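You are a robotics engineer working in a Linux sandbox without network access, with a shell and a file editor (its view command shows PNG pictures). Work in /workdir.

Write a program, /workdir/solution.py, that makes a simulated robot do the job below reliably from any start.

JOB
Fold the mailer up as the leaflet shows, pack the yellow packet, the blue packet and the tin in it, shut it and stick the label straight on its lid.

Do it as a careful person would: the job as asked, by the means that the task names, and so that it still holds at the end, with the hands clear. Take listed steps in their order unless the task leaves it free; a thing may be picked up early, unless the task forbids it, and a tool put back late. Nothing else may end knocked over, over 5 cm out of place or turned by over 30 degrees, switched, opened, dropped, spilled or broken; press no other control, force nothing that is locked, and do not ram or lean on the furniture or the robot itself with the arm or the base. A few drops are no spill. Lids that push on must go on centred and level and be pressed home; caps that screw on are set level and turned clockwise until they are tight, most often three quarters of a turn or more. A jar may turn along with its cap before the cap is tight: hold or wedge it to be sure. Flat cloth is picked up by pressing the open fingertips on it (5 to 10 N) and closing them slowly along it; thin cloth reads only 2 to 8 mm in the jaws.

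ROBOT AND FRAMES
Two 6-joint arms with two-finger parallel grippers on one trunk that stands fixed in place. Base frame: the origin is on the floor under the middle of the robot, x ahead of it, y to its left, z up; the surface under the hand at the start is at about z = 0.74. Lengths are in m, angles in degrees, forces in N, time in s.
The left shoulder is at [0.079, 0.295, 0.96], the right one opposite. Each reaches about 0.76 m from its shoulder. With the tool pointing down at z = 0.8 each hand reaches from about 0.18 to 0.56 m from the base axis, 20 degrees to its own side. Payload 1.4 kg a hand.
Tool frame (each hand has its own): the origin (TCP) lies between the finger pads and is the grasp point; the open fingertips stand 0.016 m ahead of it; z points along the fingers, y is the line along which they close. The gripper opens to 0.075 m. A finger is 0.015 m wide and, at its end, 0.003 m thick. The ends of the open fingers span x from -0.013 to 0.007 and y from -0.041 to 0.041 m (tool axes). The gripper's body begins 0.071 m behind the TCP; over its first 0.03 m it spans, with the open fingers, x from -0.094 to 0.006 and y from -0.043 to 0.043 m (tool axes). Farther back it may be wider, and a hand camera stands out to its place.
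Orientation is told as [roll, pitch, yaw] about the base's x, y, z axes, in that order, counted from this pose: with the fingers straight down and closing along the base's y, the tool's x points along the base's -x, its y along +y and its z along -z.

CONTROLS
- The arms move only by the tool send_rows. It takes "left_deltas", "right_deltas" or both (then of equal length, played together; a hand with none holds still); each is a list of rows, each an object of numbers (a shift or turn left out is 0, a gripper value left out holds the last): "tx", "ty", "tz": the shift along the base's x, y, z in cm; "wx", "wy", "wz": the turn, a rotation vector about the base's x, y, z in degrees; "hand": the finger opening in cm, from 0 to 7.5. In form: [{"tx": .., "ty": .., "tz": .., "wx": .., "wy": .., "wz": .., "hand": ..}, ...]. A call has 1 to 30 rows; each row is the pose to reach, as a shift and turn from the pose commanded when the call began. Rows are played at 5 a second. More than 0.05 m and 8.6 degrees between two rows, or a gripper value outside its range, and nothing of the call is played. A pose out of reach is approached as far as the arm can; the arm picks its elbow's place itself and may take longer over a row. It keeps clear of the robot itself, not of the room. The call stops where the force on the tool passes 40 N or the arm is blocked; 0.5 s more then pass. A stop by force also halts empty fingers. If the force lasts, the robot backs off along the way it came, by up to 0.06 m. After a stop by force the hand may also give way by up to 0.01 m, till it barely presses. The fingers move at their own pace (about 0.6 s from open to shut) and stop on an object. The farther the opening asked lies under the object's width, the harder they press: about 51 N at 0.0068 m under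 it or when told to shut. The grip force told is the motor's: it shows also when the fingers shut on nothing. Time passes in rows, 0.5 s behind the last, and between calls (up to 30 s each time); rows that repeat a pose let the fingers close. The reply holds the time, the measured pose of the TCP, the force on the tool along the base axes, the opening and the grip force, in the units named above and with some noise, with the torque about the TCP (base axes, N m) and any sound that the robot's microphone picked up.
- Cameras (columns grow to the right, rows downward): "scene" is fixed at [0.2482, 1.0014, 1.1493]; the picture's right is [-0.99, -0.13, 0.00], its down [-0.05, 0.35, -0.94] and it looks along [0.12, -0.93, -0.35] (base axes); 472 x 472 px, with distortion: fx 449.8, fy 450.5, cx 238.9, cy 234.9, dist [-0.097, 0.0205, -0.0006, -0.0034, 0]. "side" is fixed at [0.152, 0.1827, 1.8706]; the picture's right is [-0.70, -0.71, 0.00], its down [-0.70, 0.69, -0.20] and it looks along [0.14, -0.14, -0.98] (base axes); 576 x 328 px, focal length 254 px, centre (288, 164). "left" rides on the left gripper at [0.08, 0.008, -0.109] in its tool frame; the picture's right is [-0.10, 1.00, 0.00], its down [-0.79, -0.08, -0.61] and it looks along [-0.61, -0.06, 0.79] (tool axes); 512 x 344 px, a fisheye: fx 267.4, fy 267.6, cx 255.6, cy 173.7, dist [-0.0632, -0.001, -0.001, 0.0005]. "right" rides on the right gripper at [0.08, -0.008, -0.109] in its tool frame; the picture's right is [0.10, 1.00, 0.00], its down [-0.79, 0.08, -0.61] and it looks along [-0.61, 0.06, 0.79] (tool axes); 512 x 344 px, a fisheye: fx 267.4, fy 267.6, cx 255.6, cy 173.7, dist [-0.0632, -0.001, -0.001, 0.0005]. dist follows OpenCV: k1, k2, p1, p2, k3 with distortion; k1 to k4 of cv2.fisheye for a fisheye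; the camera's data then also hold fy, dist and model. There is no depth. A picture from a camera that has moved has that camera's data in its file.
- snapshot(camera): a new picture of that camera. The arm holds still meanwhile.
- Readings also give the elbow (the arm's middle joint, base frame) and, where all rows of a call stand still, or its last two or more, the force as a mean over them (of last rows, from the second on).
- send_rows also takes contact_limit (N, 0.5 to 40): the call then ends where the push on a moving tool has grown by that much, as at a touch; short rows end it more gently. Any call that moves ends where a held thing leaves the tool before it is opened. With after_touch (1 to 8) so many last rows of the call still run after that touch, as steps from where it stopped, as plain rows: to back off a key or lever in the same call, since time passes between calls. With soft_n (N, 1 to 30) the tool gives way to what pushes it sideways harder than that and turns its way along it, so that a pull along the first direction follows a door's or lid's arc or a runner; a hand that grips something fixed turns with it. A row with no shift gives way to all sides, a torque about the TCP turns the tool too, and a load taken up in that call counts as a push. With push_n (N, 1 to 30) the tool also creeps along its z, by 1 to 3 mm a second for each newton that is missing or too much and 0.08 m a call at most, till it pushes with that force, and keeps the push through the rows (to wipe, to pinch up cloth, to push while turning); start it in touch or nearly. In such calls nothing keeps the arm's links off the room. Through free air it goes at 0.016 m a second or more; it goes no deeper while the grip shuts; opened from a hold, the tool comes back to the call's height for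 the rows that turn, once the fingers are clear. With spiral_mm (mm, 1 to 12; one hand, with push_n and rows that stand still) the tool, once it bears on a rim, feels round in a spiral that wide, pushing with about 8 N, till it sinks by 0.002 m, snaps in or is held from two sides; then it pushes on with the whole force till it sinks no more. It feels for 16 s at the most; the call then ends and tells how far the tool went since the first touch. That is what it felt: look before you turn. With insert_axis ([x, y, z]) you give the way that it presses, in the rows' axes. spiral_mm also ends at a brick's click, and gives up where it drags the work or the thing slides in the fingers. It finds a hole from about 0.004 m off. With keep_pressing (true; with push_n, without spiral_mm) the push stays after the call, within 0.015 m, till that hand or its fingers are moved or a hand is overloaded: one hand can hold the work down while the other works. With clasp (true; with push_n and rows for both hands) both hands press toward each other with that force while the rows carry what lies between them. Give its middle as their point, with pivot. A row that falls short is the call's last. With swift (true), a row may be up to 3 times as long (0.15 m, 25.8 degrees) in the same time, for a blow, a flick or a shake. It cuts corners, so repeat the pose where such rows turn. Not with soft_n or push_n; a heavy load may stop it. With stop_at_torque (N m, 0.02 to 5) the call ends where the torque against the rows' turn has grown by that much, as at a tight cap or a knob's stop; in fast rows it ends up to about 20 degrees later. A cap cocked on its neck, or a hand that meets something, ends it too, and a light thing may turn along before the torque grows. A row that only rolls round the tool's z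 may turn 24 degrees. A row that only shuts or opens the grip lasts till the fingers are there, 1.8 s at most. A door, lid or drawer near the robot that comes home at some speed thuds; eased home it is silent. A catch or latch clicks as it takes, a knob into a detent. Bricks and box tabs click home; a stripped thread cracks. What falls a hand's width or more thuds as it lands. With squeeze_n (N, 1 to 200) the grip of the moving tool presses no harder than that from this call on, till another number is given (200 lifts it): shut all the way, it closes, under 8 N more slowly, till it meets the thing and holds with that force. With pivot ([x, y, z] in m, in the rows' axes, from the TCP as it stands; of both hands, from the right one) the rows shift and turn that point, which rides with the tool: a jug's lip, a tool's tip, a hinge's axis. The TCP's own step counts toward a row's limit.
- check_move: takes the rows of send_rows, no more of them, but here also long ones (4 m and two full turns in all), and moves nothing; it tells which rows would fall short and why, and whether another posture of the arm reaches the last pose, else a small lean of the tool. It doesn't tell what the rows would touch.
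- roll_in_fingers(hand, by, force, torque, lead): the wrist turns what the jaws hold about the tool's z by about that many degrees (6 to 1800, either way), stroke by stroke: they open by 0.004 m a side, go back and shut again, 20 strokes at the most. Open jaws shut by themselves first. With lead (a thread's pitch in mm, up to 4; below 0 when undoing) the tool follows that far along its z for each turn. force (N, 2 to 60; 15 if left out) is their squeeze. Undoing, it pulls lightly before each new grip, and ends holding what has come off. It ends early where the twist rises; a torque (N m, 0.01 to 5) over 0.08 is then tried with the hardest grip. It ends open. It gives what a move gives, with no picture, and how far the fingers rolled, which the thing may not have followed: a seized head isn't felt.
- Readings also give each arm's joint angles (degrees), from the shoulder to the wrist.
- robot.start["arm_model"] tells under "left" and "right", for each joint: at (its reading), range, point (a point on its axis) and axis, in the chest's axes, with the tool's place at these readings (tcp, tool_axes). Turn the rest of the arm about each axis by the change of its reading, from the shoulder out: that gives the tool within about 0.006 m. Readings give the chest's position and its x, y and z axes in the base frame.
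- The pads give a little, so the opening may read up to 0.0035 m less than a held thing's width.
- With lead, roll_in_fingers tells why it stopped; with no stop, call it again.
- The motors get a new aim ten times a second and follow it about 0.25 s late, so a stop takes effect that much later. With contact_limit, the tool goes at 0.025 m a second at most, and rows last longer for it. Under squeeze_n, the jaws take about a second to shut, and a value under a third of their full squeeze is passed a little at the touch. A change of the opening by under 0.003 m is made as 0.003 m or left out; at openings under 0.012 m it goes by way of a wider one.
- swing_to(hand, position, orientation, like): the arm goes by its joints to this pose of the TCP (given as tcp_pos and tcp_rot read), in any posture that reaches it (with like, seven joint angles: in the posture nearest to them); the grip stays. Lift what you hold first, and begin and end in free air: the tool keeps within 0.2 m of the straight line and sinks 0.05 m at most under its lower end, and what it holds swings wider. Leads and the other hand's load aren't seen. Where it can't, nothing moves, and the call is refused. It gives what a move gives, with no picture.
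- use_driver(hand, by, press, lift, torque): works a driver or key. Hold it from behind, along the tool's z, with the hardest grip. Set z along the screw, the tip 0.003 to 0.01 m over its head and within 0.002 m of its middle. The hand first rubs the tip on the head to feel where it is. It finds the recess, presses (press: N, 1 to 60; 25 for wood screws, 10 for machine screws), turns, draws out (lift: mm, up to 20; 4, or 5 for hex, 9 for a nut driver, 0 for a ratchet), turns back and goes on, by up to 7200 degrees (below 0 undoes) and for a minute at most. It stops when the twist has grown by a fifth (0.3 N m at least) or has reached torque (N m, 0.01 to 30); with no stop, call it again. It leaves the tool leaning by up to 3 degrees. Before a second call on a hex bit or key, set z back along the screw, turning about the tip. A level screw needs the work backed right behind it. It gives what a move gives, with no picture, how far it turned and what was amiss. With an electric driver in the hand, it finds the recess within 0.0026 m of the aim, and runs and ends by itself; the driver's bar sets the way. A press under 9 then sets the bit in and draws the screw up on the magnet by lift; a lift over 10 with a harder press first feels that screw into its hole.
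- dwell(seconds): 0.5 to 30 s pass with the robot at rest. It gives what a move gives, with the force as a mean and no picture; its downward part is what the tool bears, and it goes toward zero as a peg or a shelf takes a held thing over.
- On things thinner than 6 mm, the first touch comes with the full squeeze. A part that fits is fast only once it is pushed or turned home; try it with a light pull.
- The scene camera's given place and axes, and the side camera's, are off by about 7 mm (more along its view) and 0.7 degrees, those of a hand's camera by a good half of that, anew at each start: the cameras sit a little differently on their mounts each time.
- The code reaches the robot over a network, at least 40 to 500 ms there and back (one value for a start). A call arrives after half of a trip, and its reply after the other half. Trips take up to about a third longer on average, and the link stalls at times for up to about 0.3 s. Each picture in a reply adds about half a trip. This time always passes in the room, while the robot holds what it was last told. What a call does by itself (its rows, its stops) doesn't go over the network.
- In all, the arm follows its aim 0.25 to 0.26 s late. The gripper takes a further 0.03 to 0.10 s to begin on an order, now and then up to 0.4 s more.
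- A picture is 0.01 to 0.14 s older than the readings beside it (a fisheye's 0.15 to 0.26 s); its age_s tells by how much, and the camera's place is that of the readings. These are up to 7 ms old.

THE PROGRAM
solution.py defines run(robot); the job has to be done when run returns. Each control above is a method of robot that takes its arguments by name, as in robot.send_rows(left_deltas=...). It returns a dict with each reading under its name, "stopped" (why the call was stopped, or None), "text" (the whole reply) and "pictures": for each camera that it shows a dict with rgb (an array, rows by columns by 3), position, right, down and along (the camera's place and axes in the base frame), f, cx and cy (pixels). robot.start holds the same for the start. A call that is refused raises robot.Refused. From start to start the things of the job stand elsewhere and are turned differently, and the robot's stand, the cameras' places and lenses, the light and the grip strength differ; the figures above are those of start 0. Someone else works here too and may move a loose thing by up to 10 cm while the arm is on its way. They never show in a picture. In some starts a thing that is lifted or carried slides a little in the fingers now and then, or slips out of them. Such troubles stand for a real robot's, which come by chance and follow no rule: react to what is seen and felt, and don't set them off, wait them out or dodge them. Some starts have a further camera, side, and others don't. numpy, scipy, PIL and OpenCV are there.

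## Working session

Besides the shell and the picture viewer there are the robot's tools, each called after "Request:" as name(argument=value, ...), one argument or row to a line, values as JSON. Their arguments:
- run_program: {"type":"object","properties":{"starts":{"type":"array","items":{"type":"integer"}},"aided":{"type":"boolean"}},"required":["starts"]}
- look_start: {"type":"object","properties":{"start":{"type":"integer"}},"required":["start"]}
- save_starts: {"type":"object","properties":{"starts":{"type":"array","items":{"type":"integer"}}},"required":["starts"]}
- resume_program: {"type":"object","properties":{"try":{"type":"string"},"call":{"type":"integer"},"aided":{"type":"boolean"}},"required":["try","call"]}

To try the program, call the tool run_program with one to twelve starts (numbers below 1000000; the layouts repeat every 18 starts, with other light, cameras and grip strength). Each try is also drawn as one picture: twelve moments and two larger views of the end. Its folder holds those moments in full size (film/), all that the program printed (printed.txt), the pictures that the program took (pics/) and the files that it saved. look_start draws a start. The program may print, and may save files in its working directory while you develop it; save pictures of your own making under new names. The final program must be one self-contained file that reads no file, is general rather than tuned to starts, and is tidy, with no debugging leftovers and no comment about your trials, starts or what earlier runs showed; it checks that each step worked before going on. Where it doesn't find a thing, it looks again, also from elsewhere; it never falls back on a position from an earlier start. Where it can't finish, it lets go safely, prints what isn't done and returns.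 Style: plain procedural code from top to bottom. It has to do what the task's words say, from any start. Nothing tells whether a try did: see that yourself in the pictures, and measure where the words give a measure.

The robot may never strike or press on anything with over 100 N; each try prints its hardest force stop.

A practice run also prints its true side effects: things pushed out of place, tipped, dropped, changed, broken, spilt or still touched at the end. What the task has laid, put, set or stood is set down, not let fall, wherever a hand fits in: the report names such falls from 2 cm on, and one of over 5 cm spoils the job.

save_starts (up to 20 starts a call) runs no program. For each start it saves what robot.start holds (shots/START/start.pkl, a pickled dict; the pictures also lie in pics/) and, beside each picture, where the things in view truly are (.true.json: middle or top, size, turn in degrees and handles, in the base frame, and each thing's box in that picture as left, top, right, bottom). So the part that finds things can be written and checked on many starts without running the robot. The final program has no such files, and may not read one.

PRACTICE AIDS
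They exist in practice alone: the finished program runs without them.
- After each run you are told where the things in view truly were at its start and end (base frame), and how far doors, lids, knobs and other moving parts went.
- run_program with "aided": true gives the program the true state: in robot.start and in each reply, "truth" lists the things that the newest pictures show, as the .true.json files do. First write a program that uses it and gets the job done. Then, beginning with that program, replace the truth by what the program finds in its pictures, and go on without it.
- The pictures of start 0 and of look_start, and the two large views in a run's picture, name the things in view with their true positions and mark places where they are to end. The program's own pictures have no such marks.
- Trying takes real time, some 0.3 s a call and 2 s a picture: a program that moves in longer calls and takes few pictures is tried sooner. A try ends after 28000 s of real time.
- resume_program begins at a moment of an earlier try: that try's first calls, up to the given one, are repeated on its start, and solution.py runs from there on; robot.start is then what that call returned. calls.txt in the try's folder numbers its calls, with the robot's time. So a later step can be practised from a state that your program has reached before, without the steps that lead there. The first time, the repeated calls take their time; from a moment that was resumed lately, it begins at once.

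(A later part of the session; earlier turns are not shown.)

```bash
cd /workdir; ls; wc -l src/*.py exp.py tools/*.py
```

```text
exp.py
lib0.py
lib1.py
pics
runs
shots
solution.py
src
start0
tmp
tools
  352 src/a_base.py
  198 src/b_blank.py
   43 src/c_model.py
  264 src/d_fold.py
   57 src/dbg.py
  161 src/e_lid.py
   19 exp.py
    8 tools/build.py
  116 tools/design.py
   30 tools/dry.py
   62 tools/fit0.py
   22 tools/fit1.py
   30 tools/geo.py
   25 tools/layouts.py
   16 tools/sheet.py
   44 tools/tracer.py
 1447 total
```

```bash
cd /workdir; cat src/a_base.py
```

```text
"""Fold a roll-end mailer, pack it, shut it and label it with two arms."""
import re

import cv2
import numpy as np
from scipy.ndimage import map_coordinates
from scipy.optimize import least_squares
from scipy.spatial.transform import Rotation

HANDS = ("left", "right")
SIDE = {"left": -1, "right": 1}
OTHER = {"left": "right", "right": "left"}
TABLE = 0.74
UP = np.array([0.0, 0.0, 1.0])
OPEN = 75
S = {}  # everything that the program knows about the robot and the scene


class Failed(Exception):
    """A step could not be done."""


# ---------------------------------------------------------------- geometry

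def sind(a):
    return np.sin(np.radians(a))


def cosd(a):
    return np.cos(np.radians(a))


def wrap(a):
    return (a + 180) % 360 - 180


def unit(v):
    v = np.asarray(v, float)
    return v / np.linalg.norm(v)


def cross(a, b):
    return np.array([a[1] * b[2] - a[2] * b[1], a[2] * b[0] - a[0] * b[2], a[0] * b[1] - a[1] * b[0]])


def rot(v):
    return cv2.Rodrigues(np.asarray(v, float))[0]


def rotvec(R):
    return Rotation.from_matrix(R).as_rotvec()


def turn(axis, degrees):
    return rot(np.asarray(axis, float) * np.radians(degrees))


def pose(R=np.eye(3), p=(0, 0, 0)):
    T = np.eye(4)
    T[:3, :3], T[:3, 3] = R, p
    return T


def inv(T):
    return pose(T[:3, :3].T, -T[:3, :3].T @ T[:3, 3])


def apply(T, P):
    return np.asarray(P, float) @ T[:3, :3].T + T[:3, 3]


def nudge(x):
    return pose(rot(x[:3]), x[3:6])


def shifted(T, d):
    return pose(T[:3, :3], T[:3, 3] + d)


def on_table(x, y, yaw):
    return pose(turn(UP, yaw), (x, y, TABLE))


def flat(T):
    return np.array([T[0, 3], T[1, 3], np.degrees(np.arctan2(T[1, 0], T[0, 0]))])


def axes(z, x):
    """The rotation whose third axis is z and whose first lies nearest to x."""
    z = unit(z)
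    x = unit(np.asarray(x, float) - z * (np.asarray(x, float) @ z))
    return np.stack([x, cross(z, x), z], 1)


def lean(heading, tilt, roll=0):
    """A tool that points down, tilted toward the heading; unrolled, its camera is on the underside."""
    return turn(UP, heading) @ turn((0, 1, 0), -tilt) @ np.diag([-1.0, 1, -1]) @ turn(UP, roll)


def tool(point, R, tip=(0, 0, 16)):
    """The pose with rotation R that has a point of the tool at the given point (both in mm)."""
    return pose(R, (np.asarray(point, float) - R @ tip) / 1000)


def between(A, B, s):
    return pose(rot(rotvec(B[:3, :3] @ A[:3, :3].T) * s) @ A[:3, :3], A[:3, 3] + (B[:3, 3] - A[:3, 3]) * s)


def gap(A, B):
    """Distance (m) and angle (degrees) between two poses."""
    c = (np.trace(B[:3, :3] @ A[:3, :3].T) - 1) / 2
    return np.linalg.norm(B[:3, 3] - A[:3, 3]), np.degrees(np.arccos(np.clip(c, -1, 1)))


# ---------------------------------------------------------------- arm kinematics

LIMITS = np.radians([[-148, 173], [-88, 118], [2, 175], [-88, 88], [2, 178], [-118, 118]])
UPPER, FORE, WRIST, BEND = 0.264, 0.2522, 0.074, np.radians(-13.76)
TCP = np.array([0.044, 0, 0.1663])


def shoulder(hand):
    return np.array([0.06, -0.3 * SIDE[hand], 0.96])


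def chain(hand, q):
    """Shoulder, elbow, wrist and hand joint, the axis of the last but one joint, and the tool's pose."""
    sg = SIDE[hand]
    out = np.array([np.cos(q[0]), sg * np.sin(q[0]), 0])
    lean = np.array([q[1], q[1] + q[2] + BEND, q[1] + q[2] + q[3], q[1] + q[2] + q[3] - np.pi / 2])
    d = np.outer(np.sin(lean), out) + np.outer(np.cos(lean), UP)
    points = shoulder(hand) + np.cumsum([0.02 * out, UPPER * d[0], FORE * d[1], WRIST * d[2]], 0)
    R = rot(-sg * d[3] * (q[4] - np.pi / 2)) @ np.stack([-d[3], cross(UP, out), d[2]], 1) @ rot(UP * sg * q[5])
    return points, d[3], pose(R, points[3] + R @ TCP)


def fk(hand, q):
    return chain(hand, q)[2]


def jacobian(hand, q, point):
    """Rows: how each joint moves a point that rides with the tool (first three) and turns the tool."""
    points, swing, T = chain(hand, q)
    sg = SIDE[hand]
    level = np.array([-sg * np.sin(q[0]), np.cos(q[0]), 0])
    spins = np.array([sg * UP, level, level, level, -sg * swing, sg * T[:3, 2]])
    return np.c_[np.cross(spins, point - np.vstack([shoulder(hand), points, points[3]])), spins]


def ik(hand, T):
    """Joint angles for a tool pose, and the degrees left to the nearest limit."""
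    sg, R = SIDE[hand], T[:3, :3]
    w = T[:3, 3] - R @ TCP - shoulder(hand)
    heading = np.arctan2(w[1], w[0])
    out = np.array([np.cos(heading), np.sin(heading), 0])
    left = cross(UP, out)
    lean = np.arctan2(R[:, 2] @ out, R[2, 2]) % (2 * np.pi)
    u = np.sin(lean) * out + np.cos(lean) * UP
    a = np.sin(lean) * UP - np.cos(lean) * out
    swing = np.arctan2(R[:, 2] @ left, R[:, 2] @ u)
    roll = np.arctan2(R[:, 0] @ (np.cos(swing) * left - np.sin(swing) * u), -R[:, 0] @ a)
    w = w - WRIST * u - 0.02 * out
    c = (w @ w - UPPER ** 2 - FORE ** 2) / (2 * UPPER * FORE)
    knee = np.arccos(np.clip(c, -1, 1))
    first = np.arctan2(w @ out, w[2]) - np.arctan2(FORE * np.sin(knee), UPPER + FORE * np.cos(knee))
    q = np.array([sg * heading, first, knee - BEND, lean - first - knee + BEND, np.pi / 2 - sg * swing, sg * roll])
    stretch = knee - 0.3 if c < 1 else 0.7 - c
    return q, np.degrees(min((q - LIMITS[:, 0]).min(), (LIMITS[:, 1] - q).min(), stretch))


# ---------------------------------------------------------------- moving

STIFFNESS = np.array([80.0, 80, 80, 10, 10, 10])  # N m per radian
LAG = np.radians([0.2, 0.33, 0.25, 0.25, 0.28, 0.18])  # by which friction keeps each joint behind its aim


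def read_pose(hand):
    reply = S["reply"]
    R = Rotation.from_euler("xyz", reply[hand + "_tcp_rot"], degrees=True).as_matrix()
    return pose(R @ np.diag([-1.0, 1, -1]), reply[hand + "_tcp_pos"])


def true_pose(hand, T=None):
    """The tool's pose with the calibrated joint offsets taken into account."""
    return fk(hand, ik(hand, read_pose(hand) if T is None else T)[0] + S["offset"][hand])


def spare(hand, T):
    q, margin = ik(hand, T)
    q = q - S["offset"][hand]
    return min(margin + 3, np.degrees(min((q - LIMITS[:, 0]).min(), (LIMITS[:, 1] - q).min())))


def force(hand):
    return np.array(S["reply"].get(hand + "_mean force", S["reply"][hand + "_ft_force"]))


def width(hand):
    return S["reply"][hand + "_grip_width"] * 1000


def start_up(robot):
    S.clear()
    S.update(robot=robot, reply=robot.start, white={}, clicks=0)
    S["offset"] = {h: np.zeros(6) for h in HANDS}
    S["mount"] = {h: np.zeros(6) for h in HANDS}
    S["slack"] = {h: np.zeros(6) for h in HANDS}
    S["push"] = {h: np.zeros(3) for h in HANDS}
    S["tip"] = {h: np.array([0, 0, 0.016]) for h in HANDS}
    S["grip"] = {h: OPEN for h in HANDS}
    S["sent"] = {h: read_pose(h) for h in HANDS}
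    S["aim"] = dict(S["sent"])
    for name, picture in robot.start["pictures"].items():
        S["white"][name] = white_point(picture["rgb"])


def send(commands, options):
    """Play commanded poses and finger openings as rows. False if the robot stopped or fell short."""
    calls = {}
    for hand, poses in commands.items():
        base, rows = S["sent"][hand], []
        for T, opening in poses:
            values = [*((T[:3, 3] - base[:3, 3]) * 100), *np.degrees(rotvec(T[:3, :3] @ base[:3, :3].T)), opening / 10]
            rows.append(dict(zip(("tx", "ty", "tz", "wx", "wy", "wz", "hand"), map(float, values))))
        calls[hand + "_deltas"] = rows
    reply = S["reply"] = S["robot"].send_rows(**calls, **options)
    S["clicks"] += len(re.findall("click", "".join(re.findall("heard:.*", reply["text"]))))
    done = True
    for hand in HANDS:
        if hand in commands:
            S["sent"][hand] = commands[hand][-1][0]
        if reply["stopped"] or any(key.startswith(hand + " hand out of reach") for key in reply):
            print("#DBG stop", hand, reply["stopped"], [v for k, v in reply.items() if "out of reach" in k])
            S["sent"][hand], S["aim"][hand], S["push"][hand], done = read_pose(hand), true_pose(hand), np.zeros(3), False
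    return done


def command(hand, T, push):
    """The pose to ask for so that the tool comes to T and presses there with the force `push`."""
    q = ik(hand, T)[0]
    bend = jacobian(hand, q, apply(T, S["tip"][hand]))[:, :3] @ push / STIFFNESS
    return fk(hand, q - S["offset"][hand] + LAG * S["slack"][hand] + bend)


def move(paths, grips=None, step=0.035, twist=7.0, rest=2, **options):
    """Lead the hands side by side through their waypoints: a true tool pose, or (pose, force to press with[, opening])."""
    S["grip"].update(grips or {})
    resting = {hand: [(S["aim"][hand], S["push"][hand])] for hand in HANDS}
    rows = {hand: [(S["aim"][hand], S["push"][hand], S["grip"][hand])] for hand in paths}
    for i in range(max(map(len, paths.values()))):
        legs, count = {}, 1
        for hand, path in paths.items():
            end = path[min(i, len(path) - 1)]
            end = end if isinstance(end, tuple) else (end, np.zeros(3))
            A, f, v, B, g, w = legs[hand] = (*rows[hand][-1], *end, rows[hand][-1][2])[:6]
            d, a = gap(A, B)
            far, round_ = gap(command(hand, A, f), command(hand, B, g))
            count = max(count, int(np.ceil(max(d / step, a / twist, far / 0.04, round_ / 7.2, np.linalg.norm(g - f) / 3) - 1e-3)))
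        for hand, (A, f, v, B, g, w) in legs.items():
            rows[hand] += [(between(A, B, s), f + (g - f) * s, v + (w - v) * s) for s in np.arange(1, count + 1) / count]
    commands = {}
    for hand, poses in rows.items():
        before, commands[hand] = ik(hand, poses[0][0])[0], []
        for T, push, opening in poses[1:]:
            q = ik(hand, T)[0]
            if spare(hand, T) < 0:  #DBG
                print("#DBG limit", hand, np.round(np.degrees(q)))
            S["slack"][hand] = np.clip(S["slack"][hand] + (q - before) / (0.5 * LAG), -1, 1)
            commands[hand].append((command(hand, T, push), opening))
            before = q
        commands[hand] += commands[hand][-1:] * rest
        S["aim"][hand], S["push"][hand], S["grip"][hand] = poses[-1]
    for i in range(0, len(commands[hand]), 30):
        if not send({h: c[i:i + 30] for h, c in commands.items()}, options):
            slip = re.search(r"row (\d+).*left the tool", S["reply"]["stopped"] or "")
            if not slip:
                return False
            left = {h: poses[min(i + int(slip[1]), len(poses) - 1):] for h, poses in rows.items()}
            return move(resting | left, {h: left[h][0][2] for h in left}, step, twist, rest, **options)
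    return True


def go(hand, path, grip=None, **options):
    path = path if isinstance(path, list) else [path]
    return move({hand: path}, None if grip is None else {hand: grip}, **options)


def joint_path(hand, A, B):
    """Poses on the way from A to B when all joints turn evenly."""
    a, b = ik(hand, A)[0], ik(hand, B)[0]
    count = int(np.degrees(abs(b - a).max()) / 5) + 1
    return [fk(hand, a + (b - a) * (i + 1) / count) for i in range(count)]


# ---------------------------------------------------------------- cameras

def nominal_mount(hand):
    sg = SIDE[hand]
    return pose(axes((-0.609, 0.0597 * sg, 0.791), (0.0975 * sg, 0.9952, 0)), (0.08, -0.008 * sg, -0.1093))


def white_point(rgb):
    pixels = rgb[::3, ::3].reshape(-1, 3).astype(float) + 1
    tint = pixels / pixels.mean(1, keepdims=True)
    grey = (np.ptp(tint, axis=1) < 0.25) & (pixels.mean(1) > 70)
    return np.median(tint[grey], 0) if grey.sum() > 100 else np.ones(3)


def view_of(name, picture):
    """A picture with its colours balanced and its camera's best known pose."""
    view = dict(picture, name=name)
    view["pose"] = pose(axes(picture["along"], picture["right"]), picture["position"])
    if name in HANDS:
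        view["joints"] = ik(name, view["pose"] @ inv(nominal_mount(name)))[0]
        view["pose"] = camera_pose(name, view["joints"], S["offset"][name], S["mount"][name])
    colour = cv2.GaussianBlur(picture["rgb"].astype(np.float32), (0, 0), 0.7) / S["white"][name].astype(np.float32)
    view["light"] = colour.mean(2)
    view["tint"] = colour / (view["light"][..., None] + 6)
    red, green, blue = view["tint"].transpose(2, 0, 1)
    view["pink"] = red - green - 2.5 * np.maximum(green - blue - 0.08, 0)
    return view


def camera_pose(hand, q, offset, mount):
    return fk(hand, q + offset) @ nominal_mount(hand) @ nudge(mount)


def look(name):
    return view_of(name, S["robot"].snapshot(camera=name)["pictures"][name])


def project(view, P, T=None):
    """Pixels of base-frame points; T stands in for the camera's pose."""
    T = view["pose"] if T is None else T
    x, y, z = np.moveaxis((np.asarray(P) - T[:3, 3]) @ T[:3, :3], -1, 0)
    if view.get("model") == "fisheye":
        r = np.hypot(x, y) + 1e-12
        t = np.minimum(np.arctan2(r, z), 1.7)
        scale = t * np.polyval([*view["dist"][::-1], 1], t * t) / r
        u, v = x * scale, y * scale
    else:
        u, v = np.clip(x / np.maximum(z, 1e-6), -1.5, 1.5), np.clip(y / np.maximum(z, 1e-6), -1.5, 1.5)
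        if "dist" in view:
            k1, k2, p1, p2, k3 = view["dist"]
            r2 = u * u + v * v
            scale = np.polyval([k3, k2, k1, 1], r2)
            u, v = u * scale + 2 * p1 * u * v + p2 * (r2 + 2 * u * u), v * scale + p1 * (r2 + 2 * v * v) + 2 * p2 * u * v
    return np.stack([view["f"] * u + view["cx"], view.get("fy", view["f"]) * v + view["cy"]], -1)


def sample(image, pixels, outside=0.0):
    return map_coordinates(image, [pixels[..., 1], pixels[..., 0]], order=1, cval=outside)
```

```bash
cd /workdir; cat src/b_blank.py src/c_model.py
```

```text
# ---------------------------------------------------------------- the flat blank

CARD = 0.0027
HALF_OUTLINE = [
    (10, -126), (87.3, -126), (87.3, -124), (113, -123), (137.5, -108), (137.5, -55.5), (164, -55.5), (164, -52),
    (170.5, -51), (241.5, -48), (241.5, -37), (244, -36), (244, -19), (241.5, -18), (241.5, 18), (244, 19), (244, 36),
    (241.5, 37), (241.5, 48), (170.5, 51), (164, 52), (164, 55.5), (137.5, 55.5), (137.5, 108), (113, 123), (87.3, 124),
    (82, 128), (95, 133), (110, 141), (125, 153), (138, 166), (143.5, 175), (143.5, 202), (80, 224), (79.3, 231),
    (75, 232), (75, 278), (72, 287), (65, 294.5), (55, 297.5)]
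OUTLINE = np.array(HALF_OUTLINE + [(-x, y) for x, y in HALF_OUTLINE[::-1]]) / 1000
CELL = 0.005
GRID = np.stack(np.meshgrid(np.arange(-0.15, 1.05, CELL), np.arange(-0.75, 0.8, CELL), [TABLE], indexing="ij"), -1)[:, :, 0]


def along_edges(polygon, spacing):
    """Points along an anticlockwise polygon, with the direction of the edge at each."""
    points, directions = [], []
    for a, b in zip(polygon, np.roll(polygon, -1, 0)):
        count = int(np.linalg.norm(b - a) / spacing)
        points += [a + (b - a) * (i + 0.5) / count for i in range(count)]
        directions += [unit(b - a)] * count
    return np.array(points), np.array(directions)


def pink_evidence(view):
    """The table from above: +1 where it shows pink, -1 where it shows something else, 0 where it is hidden."""
    pixels = project(view, GRID)
    seen = sample(view["light"], pixels) > 0.5 * np.percentile(view["light"], 70)
    return (np.clip((sample(view["pink"], pixels) - 0.17) * 12, -1, 1) * seen).astype(np.float32)


def search_blank(views):
    """The blank's rough pose, and the share of it that the pictures show pink."""
    evidence = np.clip(sum(map(pink_evidence, views)), -1, 1)
    half, best = 66, (-np.inf, None)
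    for yaw in range(0, 360, 4):
        shape = np.zeros((2 * half + 1,) * 2, np.float32)
        corners = OUTLINE @ turn(UP, yaw)[:2, :2].T / CELL + half
        cv2.fillPoly(shape, [np.round(corners[:, ::-1] * 16).astype(np.int32)], 1, shift=4)
        rim = cv2.dilate(shape, np.ones((9, 9))) - shape
        scores = cv2.matchTemplate(evidence, shape - 0.7 * rim, cv2.TM_CCORR)
        i, j = np.unravel_index(scores.argmax(), scores.shape)
        if scores[i, j] > best[0]:
            share = (shape * (evidence[i:i + 2 * half + 1, j:j + 2 * half + 1] > 0)).sum() / shape.sum()
            best = (scores[i, j], on_table(*GRID[i + half, j + half, :2], yaw), share)
    return best[1:]


def pink_edges(view, pixels, normals, reach):
    """How far along each normal the picture turns from pink to plain, and whether it does."""
    steps = np.arange(-reach - 3, reach + 3.1, 0.5)
    probe = pixels[:, None] + normals[:, None] * steps[:, None]
    pink, light = sample(view["pink"], probe, np.nan), sample(view["light"], probe)
    drop = np.nan_to_num(pink[:, 4:-8] - pink[:, 8:-4])
    drop *= (light[:, 12:] > 0.7 * light[:, :-12]) & (pink[:, :-12] > 0.2) & (pink[:, 12:] < 0.17) & (light[:, :-12] > 35)
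    rows, j = np.arange(len(drop)), np.clip(drop.argmax(1), 1, drop.shape[1] - 2)
    before, peak, after = drop[rows, j - 1], drop[rows, j], drop[rows, j + 1]
    fine = np.clip(0.5 * (before - after) / np.minimum(before - 2 * peak + after, -1e-6), -1, 1)
    return steps[6:-6][j] + 0.5 * fine, peak > 0.08


def image_normals(view, points, tangents, outward, T=None):
    pixels = project(view, points, T)
    t = project(view, points + tangents * 1e-3, T) - pixels
    normals = t[:, ::-1] * [1, -1] / (np.linalg.norm(t, axis=1, keepdims=True) + 1e-9)
    flip = ((project(view, points + outward * 1e-3, T) - pixels) * normals).sum(1) < 0
    normals[flip] *= -1
    return pixels, normals


def fit_blank(view, blank):
    """The camera's pose in the blank's frame from the outline, with its weight matrix; None if it does not fit."""
    points, tangents = along_edges(OUTLINE, 0.004)
    keep = (abs(points[:, 0]) > 0.011) | (points[:, 1] > 0)
    points = np.c_[points, np.full(len(points), CARD / 2)][keep]
    tangents = np.c_[tangents, np.zeros(len(tangents))][keep]
    T = inv(blank) @ view["pose"]
    for reach in (24, 16, 10, 6, 4, 3):
        pixels, normals = image_normals(view, points, tangents, np.cross(tangents, UP), T)
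        offsets, good = pink_edges(view, pixels, normals, reach)
        if good.sum() < 100:
            return None
        target = (pixels + normals * offsets[:, None])[good]

        def misfit(x):
            errors = ((project(view, points[good], T @ nudge(x)) - target) * normals[good]).sum(1)
            return np.r_[errors, x[3:] * 50]

        fit = least_squares(misfit, np.zeros(6), loss="soft_l1", f_scale=reach / 6, x_scale=0.01, max_nfev=8)
        T = T @ nudge(fit.x)
    if np.median(abs(fit.fun)) > 0.55:
        return None
    spread = np.linalg.inv(fit.jac.T @ fit.jac) * 1.0 ** 2 + np.diag([0.002] * 3 + [0.0006] * 3) ** 2
    return T, np.linalg.cholesky(np.linalg.inv(spread)).T


# ---------------------------------------------------------------- calibration of the arms on the blank

def solve_calibration(shots, blanks):
    """Joint offsets, camera mounts and the blank's poses that explain all shots; returns the last shot's misfit."""
    prior = np.tile(np.r_[np.radians([1.5, 1.5, 1.5, 3, 2, 3]), np.radians([0.4] * 3), [0.004] * 3], 2)

    def misfit(x):
        errors = [x[:24] / prior]
        for hand, q, T, weight, index in shots:
            arm = x[12 * HANDS.index(hand):][:12]
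            D = inv(on_table(*x[24 + 3 * index:][:3]) @ T) @ camera_pose(hand, q, arm[:6], arm[6:])
            errors.append(weight @ np.r_[cv2.Rodrigues(D[:3, :3])[0].ravel(), D[:3, 3]])
        return np.concatenate(errors)

    start = np.concatenate([np.r_[S["offset"][h], S["mount"][h]] for h in HANDS] + [flat(b) for b in blanks])
    scale = np.r_[prior, [0.01, 0.01, 1] * len(blanks)]
    fit = least_squares(misfit, start, x_scale=scale, max_nfev=8)
    return fit.x, np.linalg.norm(fit.fun[-6:])


def keep_calibration(x, blanks):
    for i, hand in enumerate(HANDS):
        S["aim"][hand] = fk(hand, ik(hand, S["aim"][hand])[0] - S["offset"][hand] + x[12 * i:12 * i + 6])
        S["offset"][hand], S["mount"][hand] = x[12 * i:12 * i + 6], x[12 * i + 6:12 * i + 12]
    blanks[:] = [on_table(*b) for b in x[24:].reshape(-1, 3)]
    S["box"] = blanks[-1]


def parked(hand):
    return pose(axes((0.25, 0, -1), (-1, 0, 0)), (0.3, -0.42 * SIDE[hand], 0.98))


def calibration_poses(hand, count):
    """Varied, reachable poses in free air from which the hand's camera sees the blank."""
    rng = np.random.default_rng(1)
    middle = apply(S["box"], (0, 0.05, 0))
    out = unit((middle - shoulder(hand)) * [1, 1, 0])
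    found = []
    for _ in range(1500):
        z = turn(UP, rng.uniform(-100, 100)) @ out * np.tan(np.radians(rng.uniform(0, 50))) - UP
        R = axes(z, turn(UP, rng.uniform(-105, 105)) @ -out)
        sight = R @ unit((-0.4, 0, 0.9))
        if sight[2] > -0.6:
            continue
        camera = middle + sight * rng.uniform(0.22, 0.3) / sight[2] + np.r_[rng.uniform(-0.04, 0.04, 2), 0]
        T = pose(R, camera - R @ (0.08, 0, -0.109))
        q, margin = ik(hand, T)
        lowest = apply(T, [(0, 0.04, 0.016), (0, -0.04, 0.016), (-0.094, 0, -0.06), (0.1, 0, -0.11)])
        if margin > 12 and lowest[:, 2].min() > TABLE + 0.11 and 0.22 < lowest[:, 0].min() and lowest[:, 0].max() < 0.57:
            if (lowest[:, 1] * SIDE[hand]).max() < 0.2:
                found.append((q, T))
    if len(found) < count:
        raise Failed("no place to look at the blank from")
    joints = np.array([q for q, _ in found]) * [2, 1.5, 1, 1, 1, 0.7]
    chosen = [int(np.linalg.norm(joints - joints.mean(0), axis=1).argmin())]
    while len(chosen) < count:
        chosen.append(int(np.linalg.norm(joints[:, None] - joints[chosen], axis=2).min(1).argmax()))
    order = chosen[:1]
    while len(order) < count:
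        order.append(min(set(chosen) - set(order), key=lambda i: abs(joints[i] - joints[order[-1]]).max()))
    return [found[i][1] for i in order]


def glide(hand, T, grip=None):
    """Through free air, by the joints, never lower than the lower end."""
    floor = min(S["aim"][hand][2, 3], T[2, 3])
    path = [shifted(P, UP * max(0, floor - P[2, 3])) for P in joint_path(hand, S["aim"][hand], T)]
    return go(hand, path, grip, rest=4)


def calibrate():
    """Find the blank, and learn from pictures of it how far each arm's readings are off."""
    move({h: joint_path(h, S["aim"][h], parked(h)) for h in HANDS}, {h: OPEN for h in HANDS})
    S["box"], share = search_blank([look("scene"), look("left"), look("right")])
    if share < 0.4:
        S["box"] = on_table(0.42, 0, -90)
    shots, blanks = [], []
    for hand in HANDS:
        for T in calibration_poses(hand, 8):
            glide(hand, T)
            view = look(hand)
            guess = S["box"]
            fit = fit_blank(view, guess) if any(s[0] == hand for s in shots) else None
            if fit is None:
                guess = search_blank([view])[0]
                fit = fit_blank(view, guess)
            if fit is None:
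                print("#DBG no fit")
                continue
            blanks += [] if blanks else [guess]
            x, misfit = solve_calibration(shots + [(hand, view["joints"], *fit, len(blanks) - 1)], blanks)
            if misfit > 7:  # the blank has been moved
                blanks.append(on_table(*flat(view["pose"] @ inv(fit[0]))))
                x, misfit = solve_calibration(shots + [(hand, view["joints"], *fit, len(blanks) - 1)], blanks)
            shots.append((hand, view["joints"], *fit, len(blanks) - 1))
            keep_calibration(x, blanks)
            print("#DBG cal", hand, round(misfit, 1), len(blanks), np.round(np.degrees(S["offset"][hand]), 1), np.round(flat(S["box"]), 4))
        glide(hand, parked(hand))
        if sum(s[0] == hand for s in shots) < 5:
            raise Failed("the blank was not seen well enough")


# ---------------------------------------------------------------- the mailer's panels

def both_ways(half):
    return half + [(-x, y) for x, y in half[::-1]]


def mailer_panels():
    """name: (parent, hinge's distance from the middle, way out from the hinge, outline), in mm on the flat blank."""
    panels = {
        "base": (None, 0, (0, 0), both_ways([(90.7, -54), (90.7, 54)])),
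        "front": ("base", 54, (0, -1), both_ways([(10, -126), (87.3, -126), (87.3, -54)])),
        "back": ("base", 54, (0, 1), both_ways([(87.3, 54), (87.3, 127)])),
        "lid": ("back", 127, (0, 1), both_ways([(79.3, 127), (79.3, 231.6)])),
        "tuck": ("lid", 231.6, (0, 1), both_ways([(75, 231.6), (75, 278), (72, 287), (65, 294.5), (55, 297.5)]))}
    ear = [(87.3, 56), (137.5, 56), (137.5, 108), (113, 123), (87.3, 124)]
    sided = {
        "front ear": ("front", 87.3, [(x, -y) for x, y in ear[::-1]]),
        "back ear": ("back", 87.3, ear),
        "wing": ("lid", 79.3, [(79.3, 128), (95, 133), (110, 141), (125, 153), (138, 166), (143.5, 175), (143.5, 202), (79.3, 224)]),
        "outer": ("base", 90.7, [(90.7, -55.5), (164, -55.5), (164, 55.5), (90.7, 55.5)]),
        "top": ("outer", 164, [(164, -52), (170.5, -51), (170.5, 51), (164, 52)]),
        "inner": ("top", 170.5, [(170.5, -51), (241.5, -48), (241.5, -37), (244, -36), (244, -19), (241.5, -18), (241.5, 18),
                                 (244, 19), (244, 36), (241.5, 37), (241.5, 48), (170.5, 51)])}
    for hand, sg in SIDE.items():
        for name, (parent, hinge, outline) in sided.items():
            parent = parent if parent in panels else f"{hand} {parent}"
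            panels[f"{hand} {name}"] = (parent, hinge, (sg, 0), [(sg * x, y) for x, y in outline[::sg]])
    return panels


PANELS = mailer_panels()


def folded(angles):
    """For each panel, the pose that takes it from the flat blank to where these hinge angles put it."""
    frames = {None: np.eye(4)}
    for name, (parent, hinge, out, _) in PANELS.items():
        R = turn((out[1], -out[0], 0), angles.get(name, 0))
        point = np.array([out[0] * hinge / 1000, out[1] * hinge / 1000, CARD / 2])
        frames[name] = frames[parent] @ pose(R, point - R @ point)
    return frames
```

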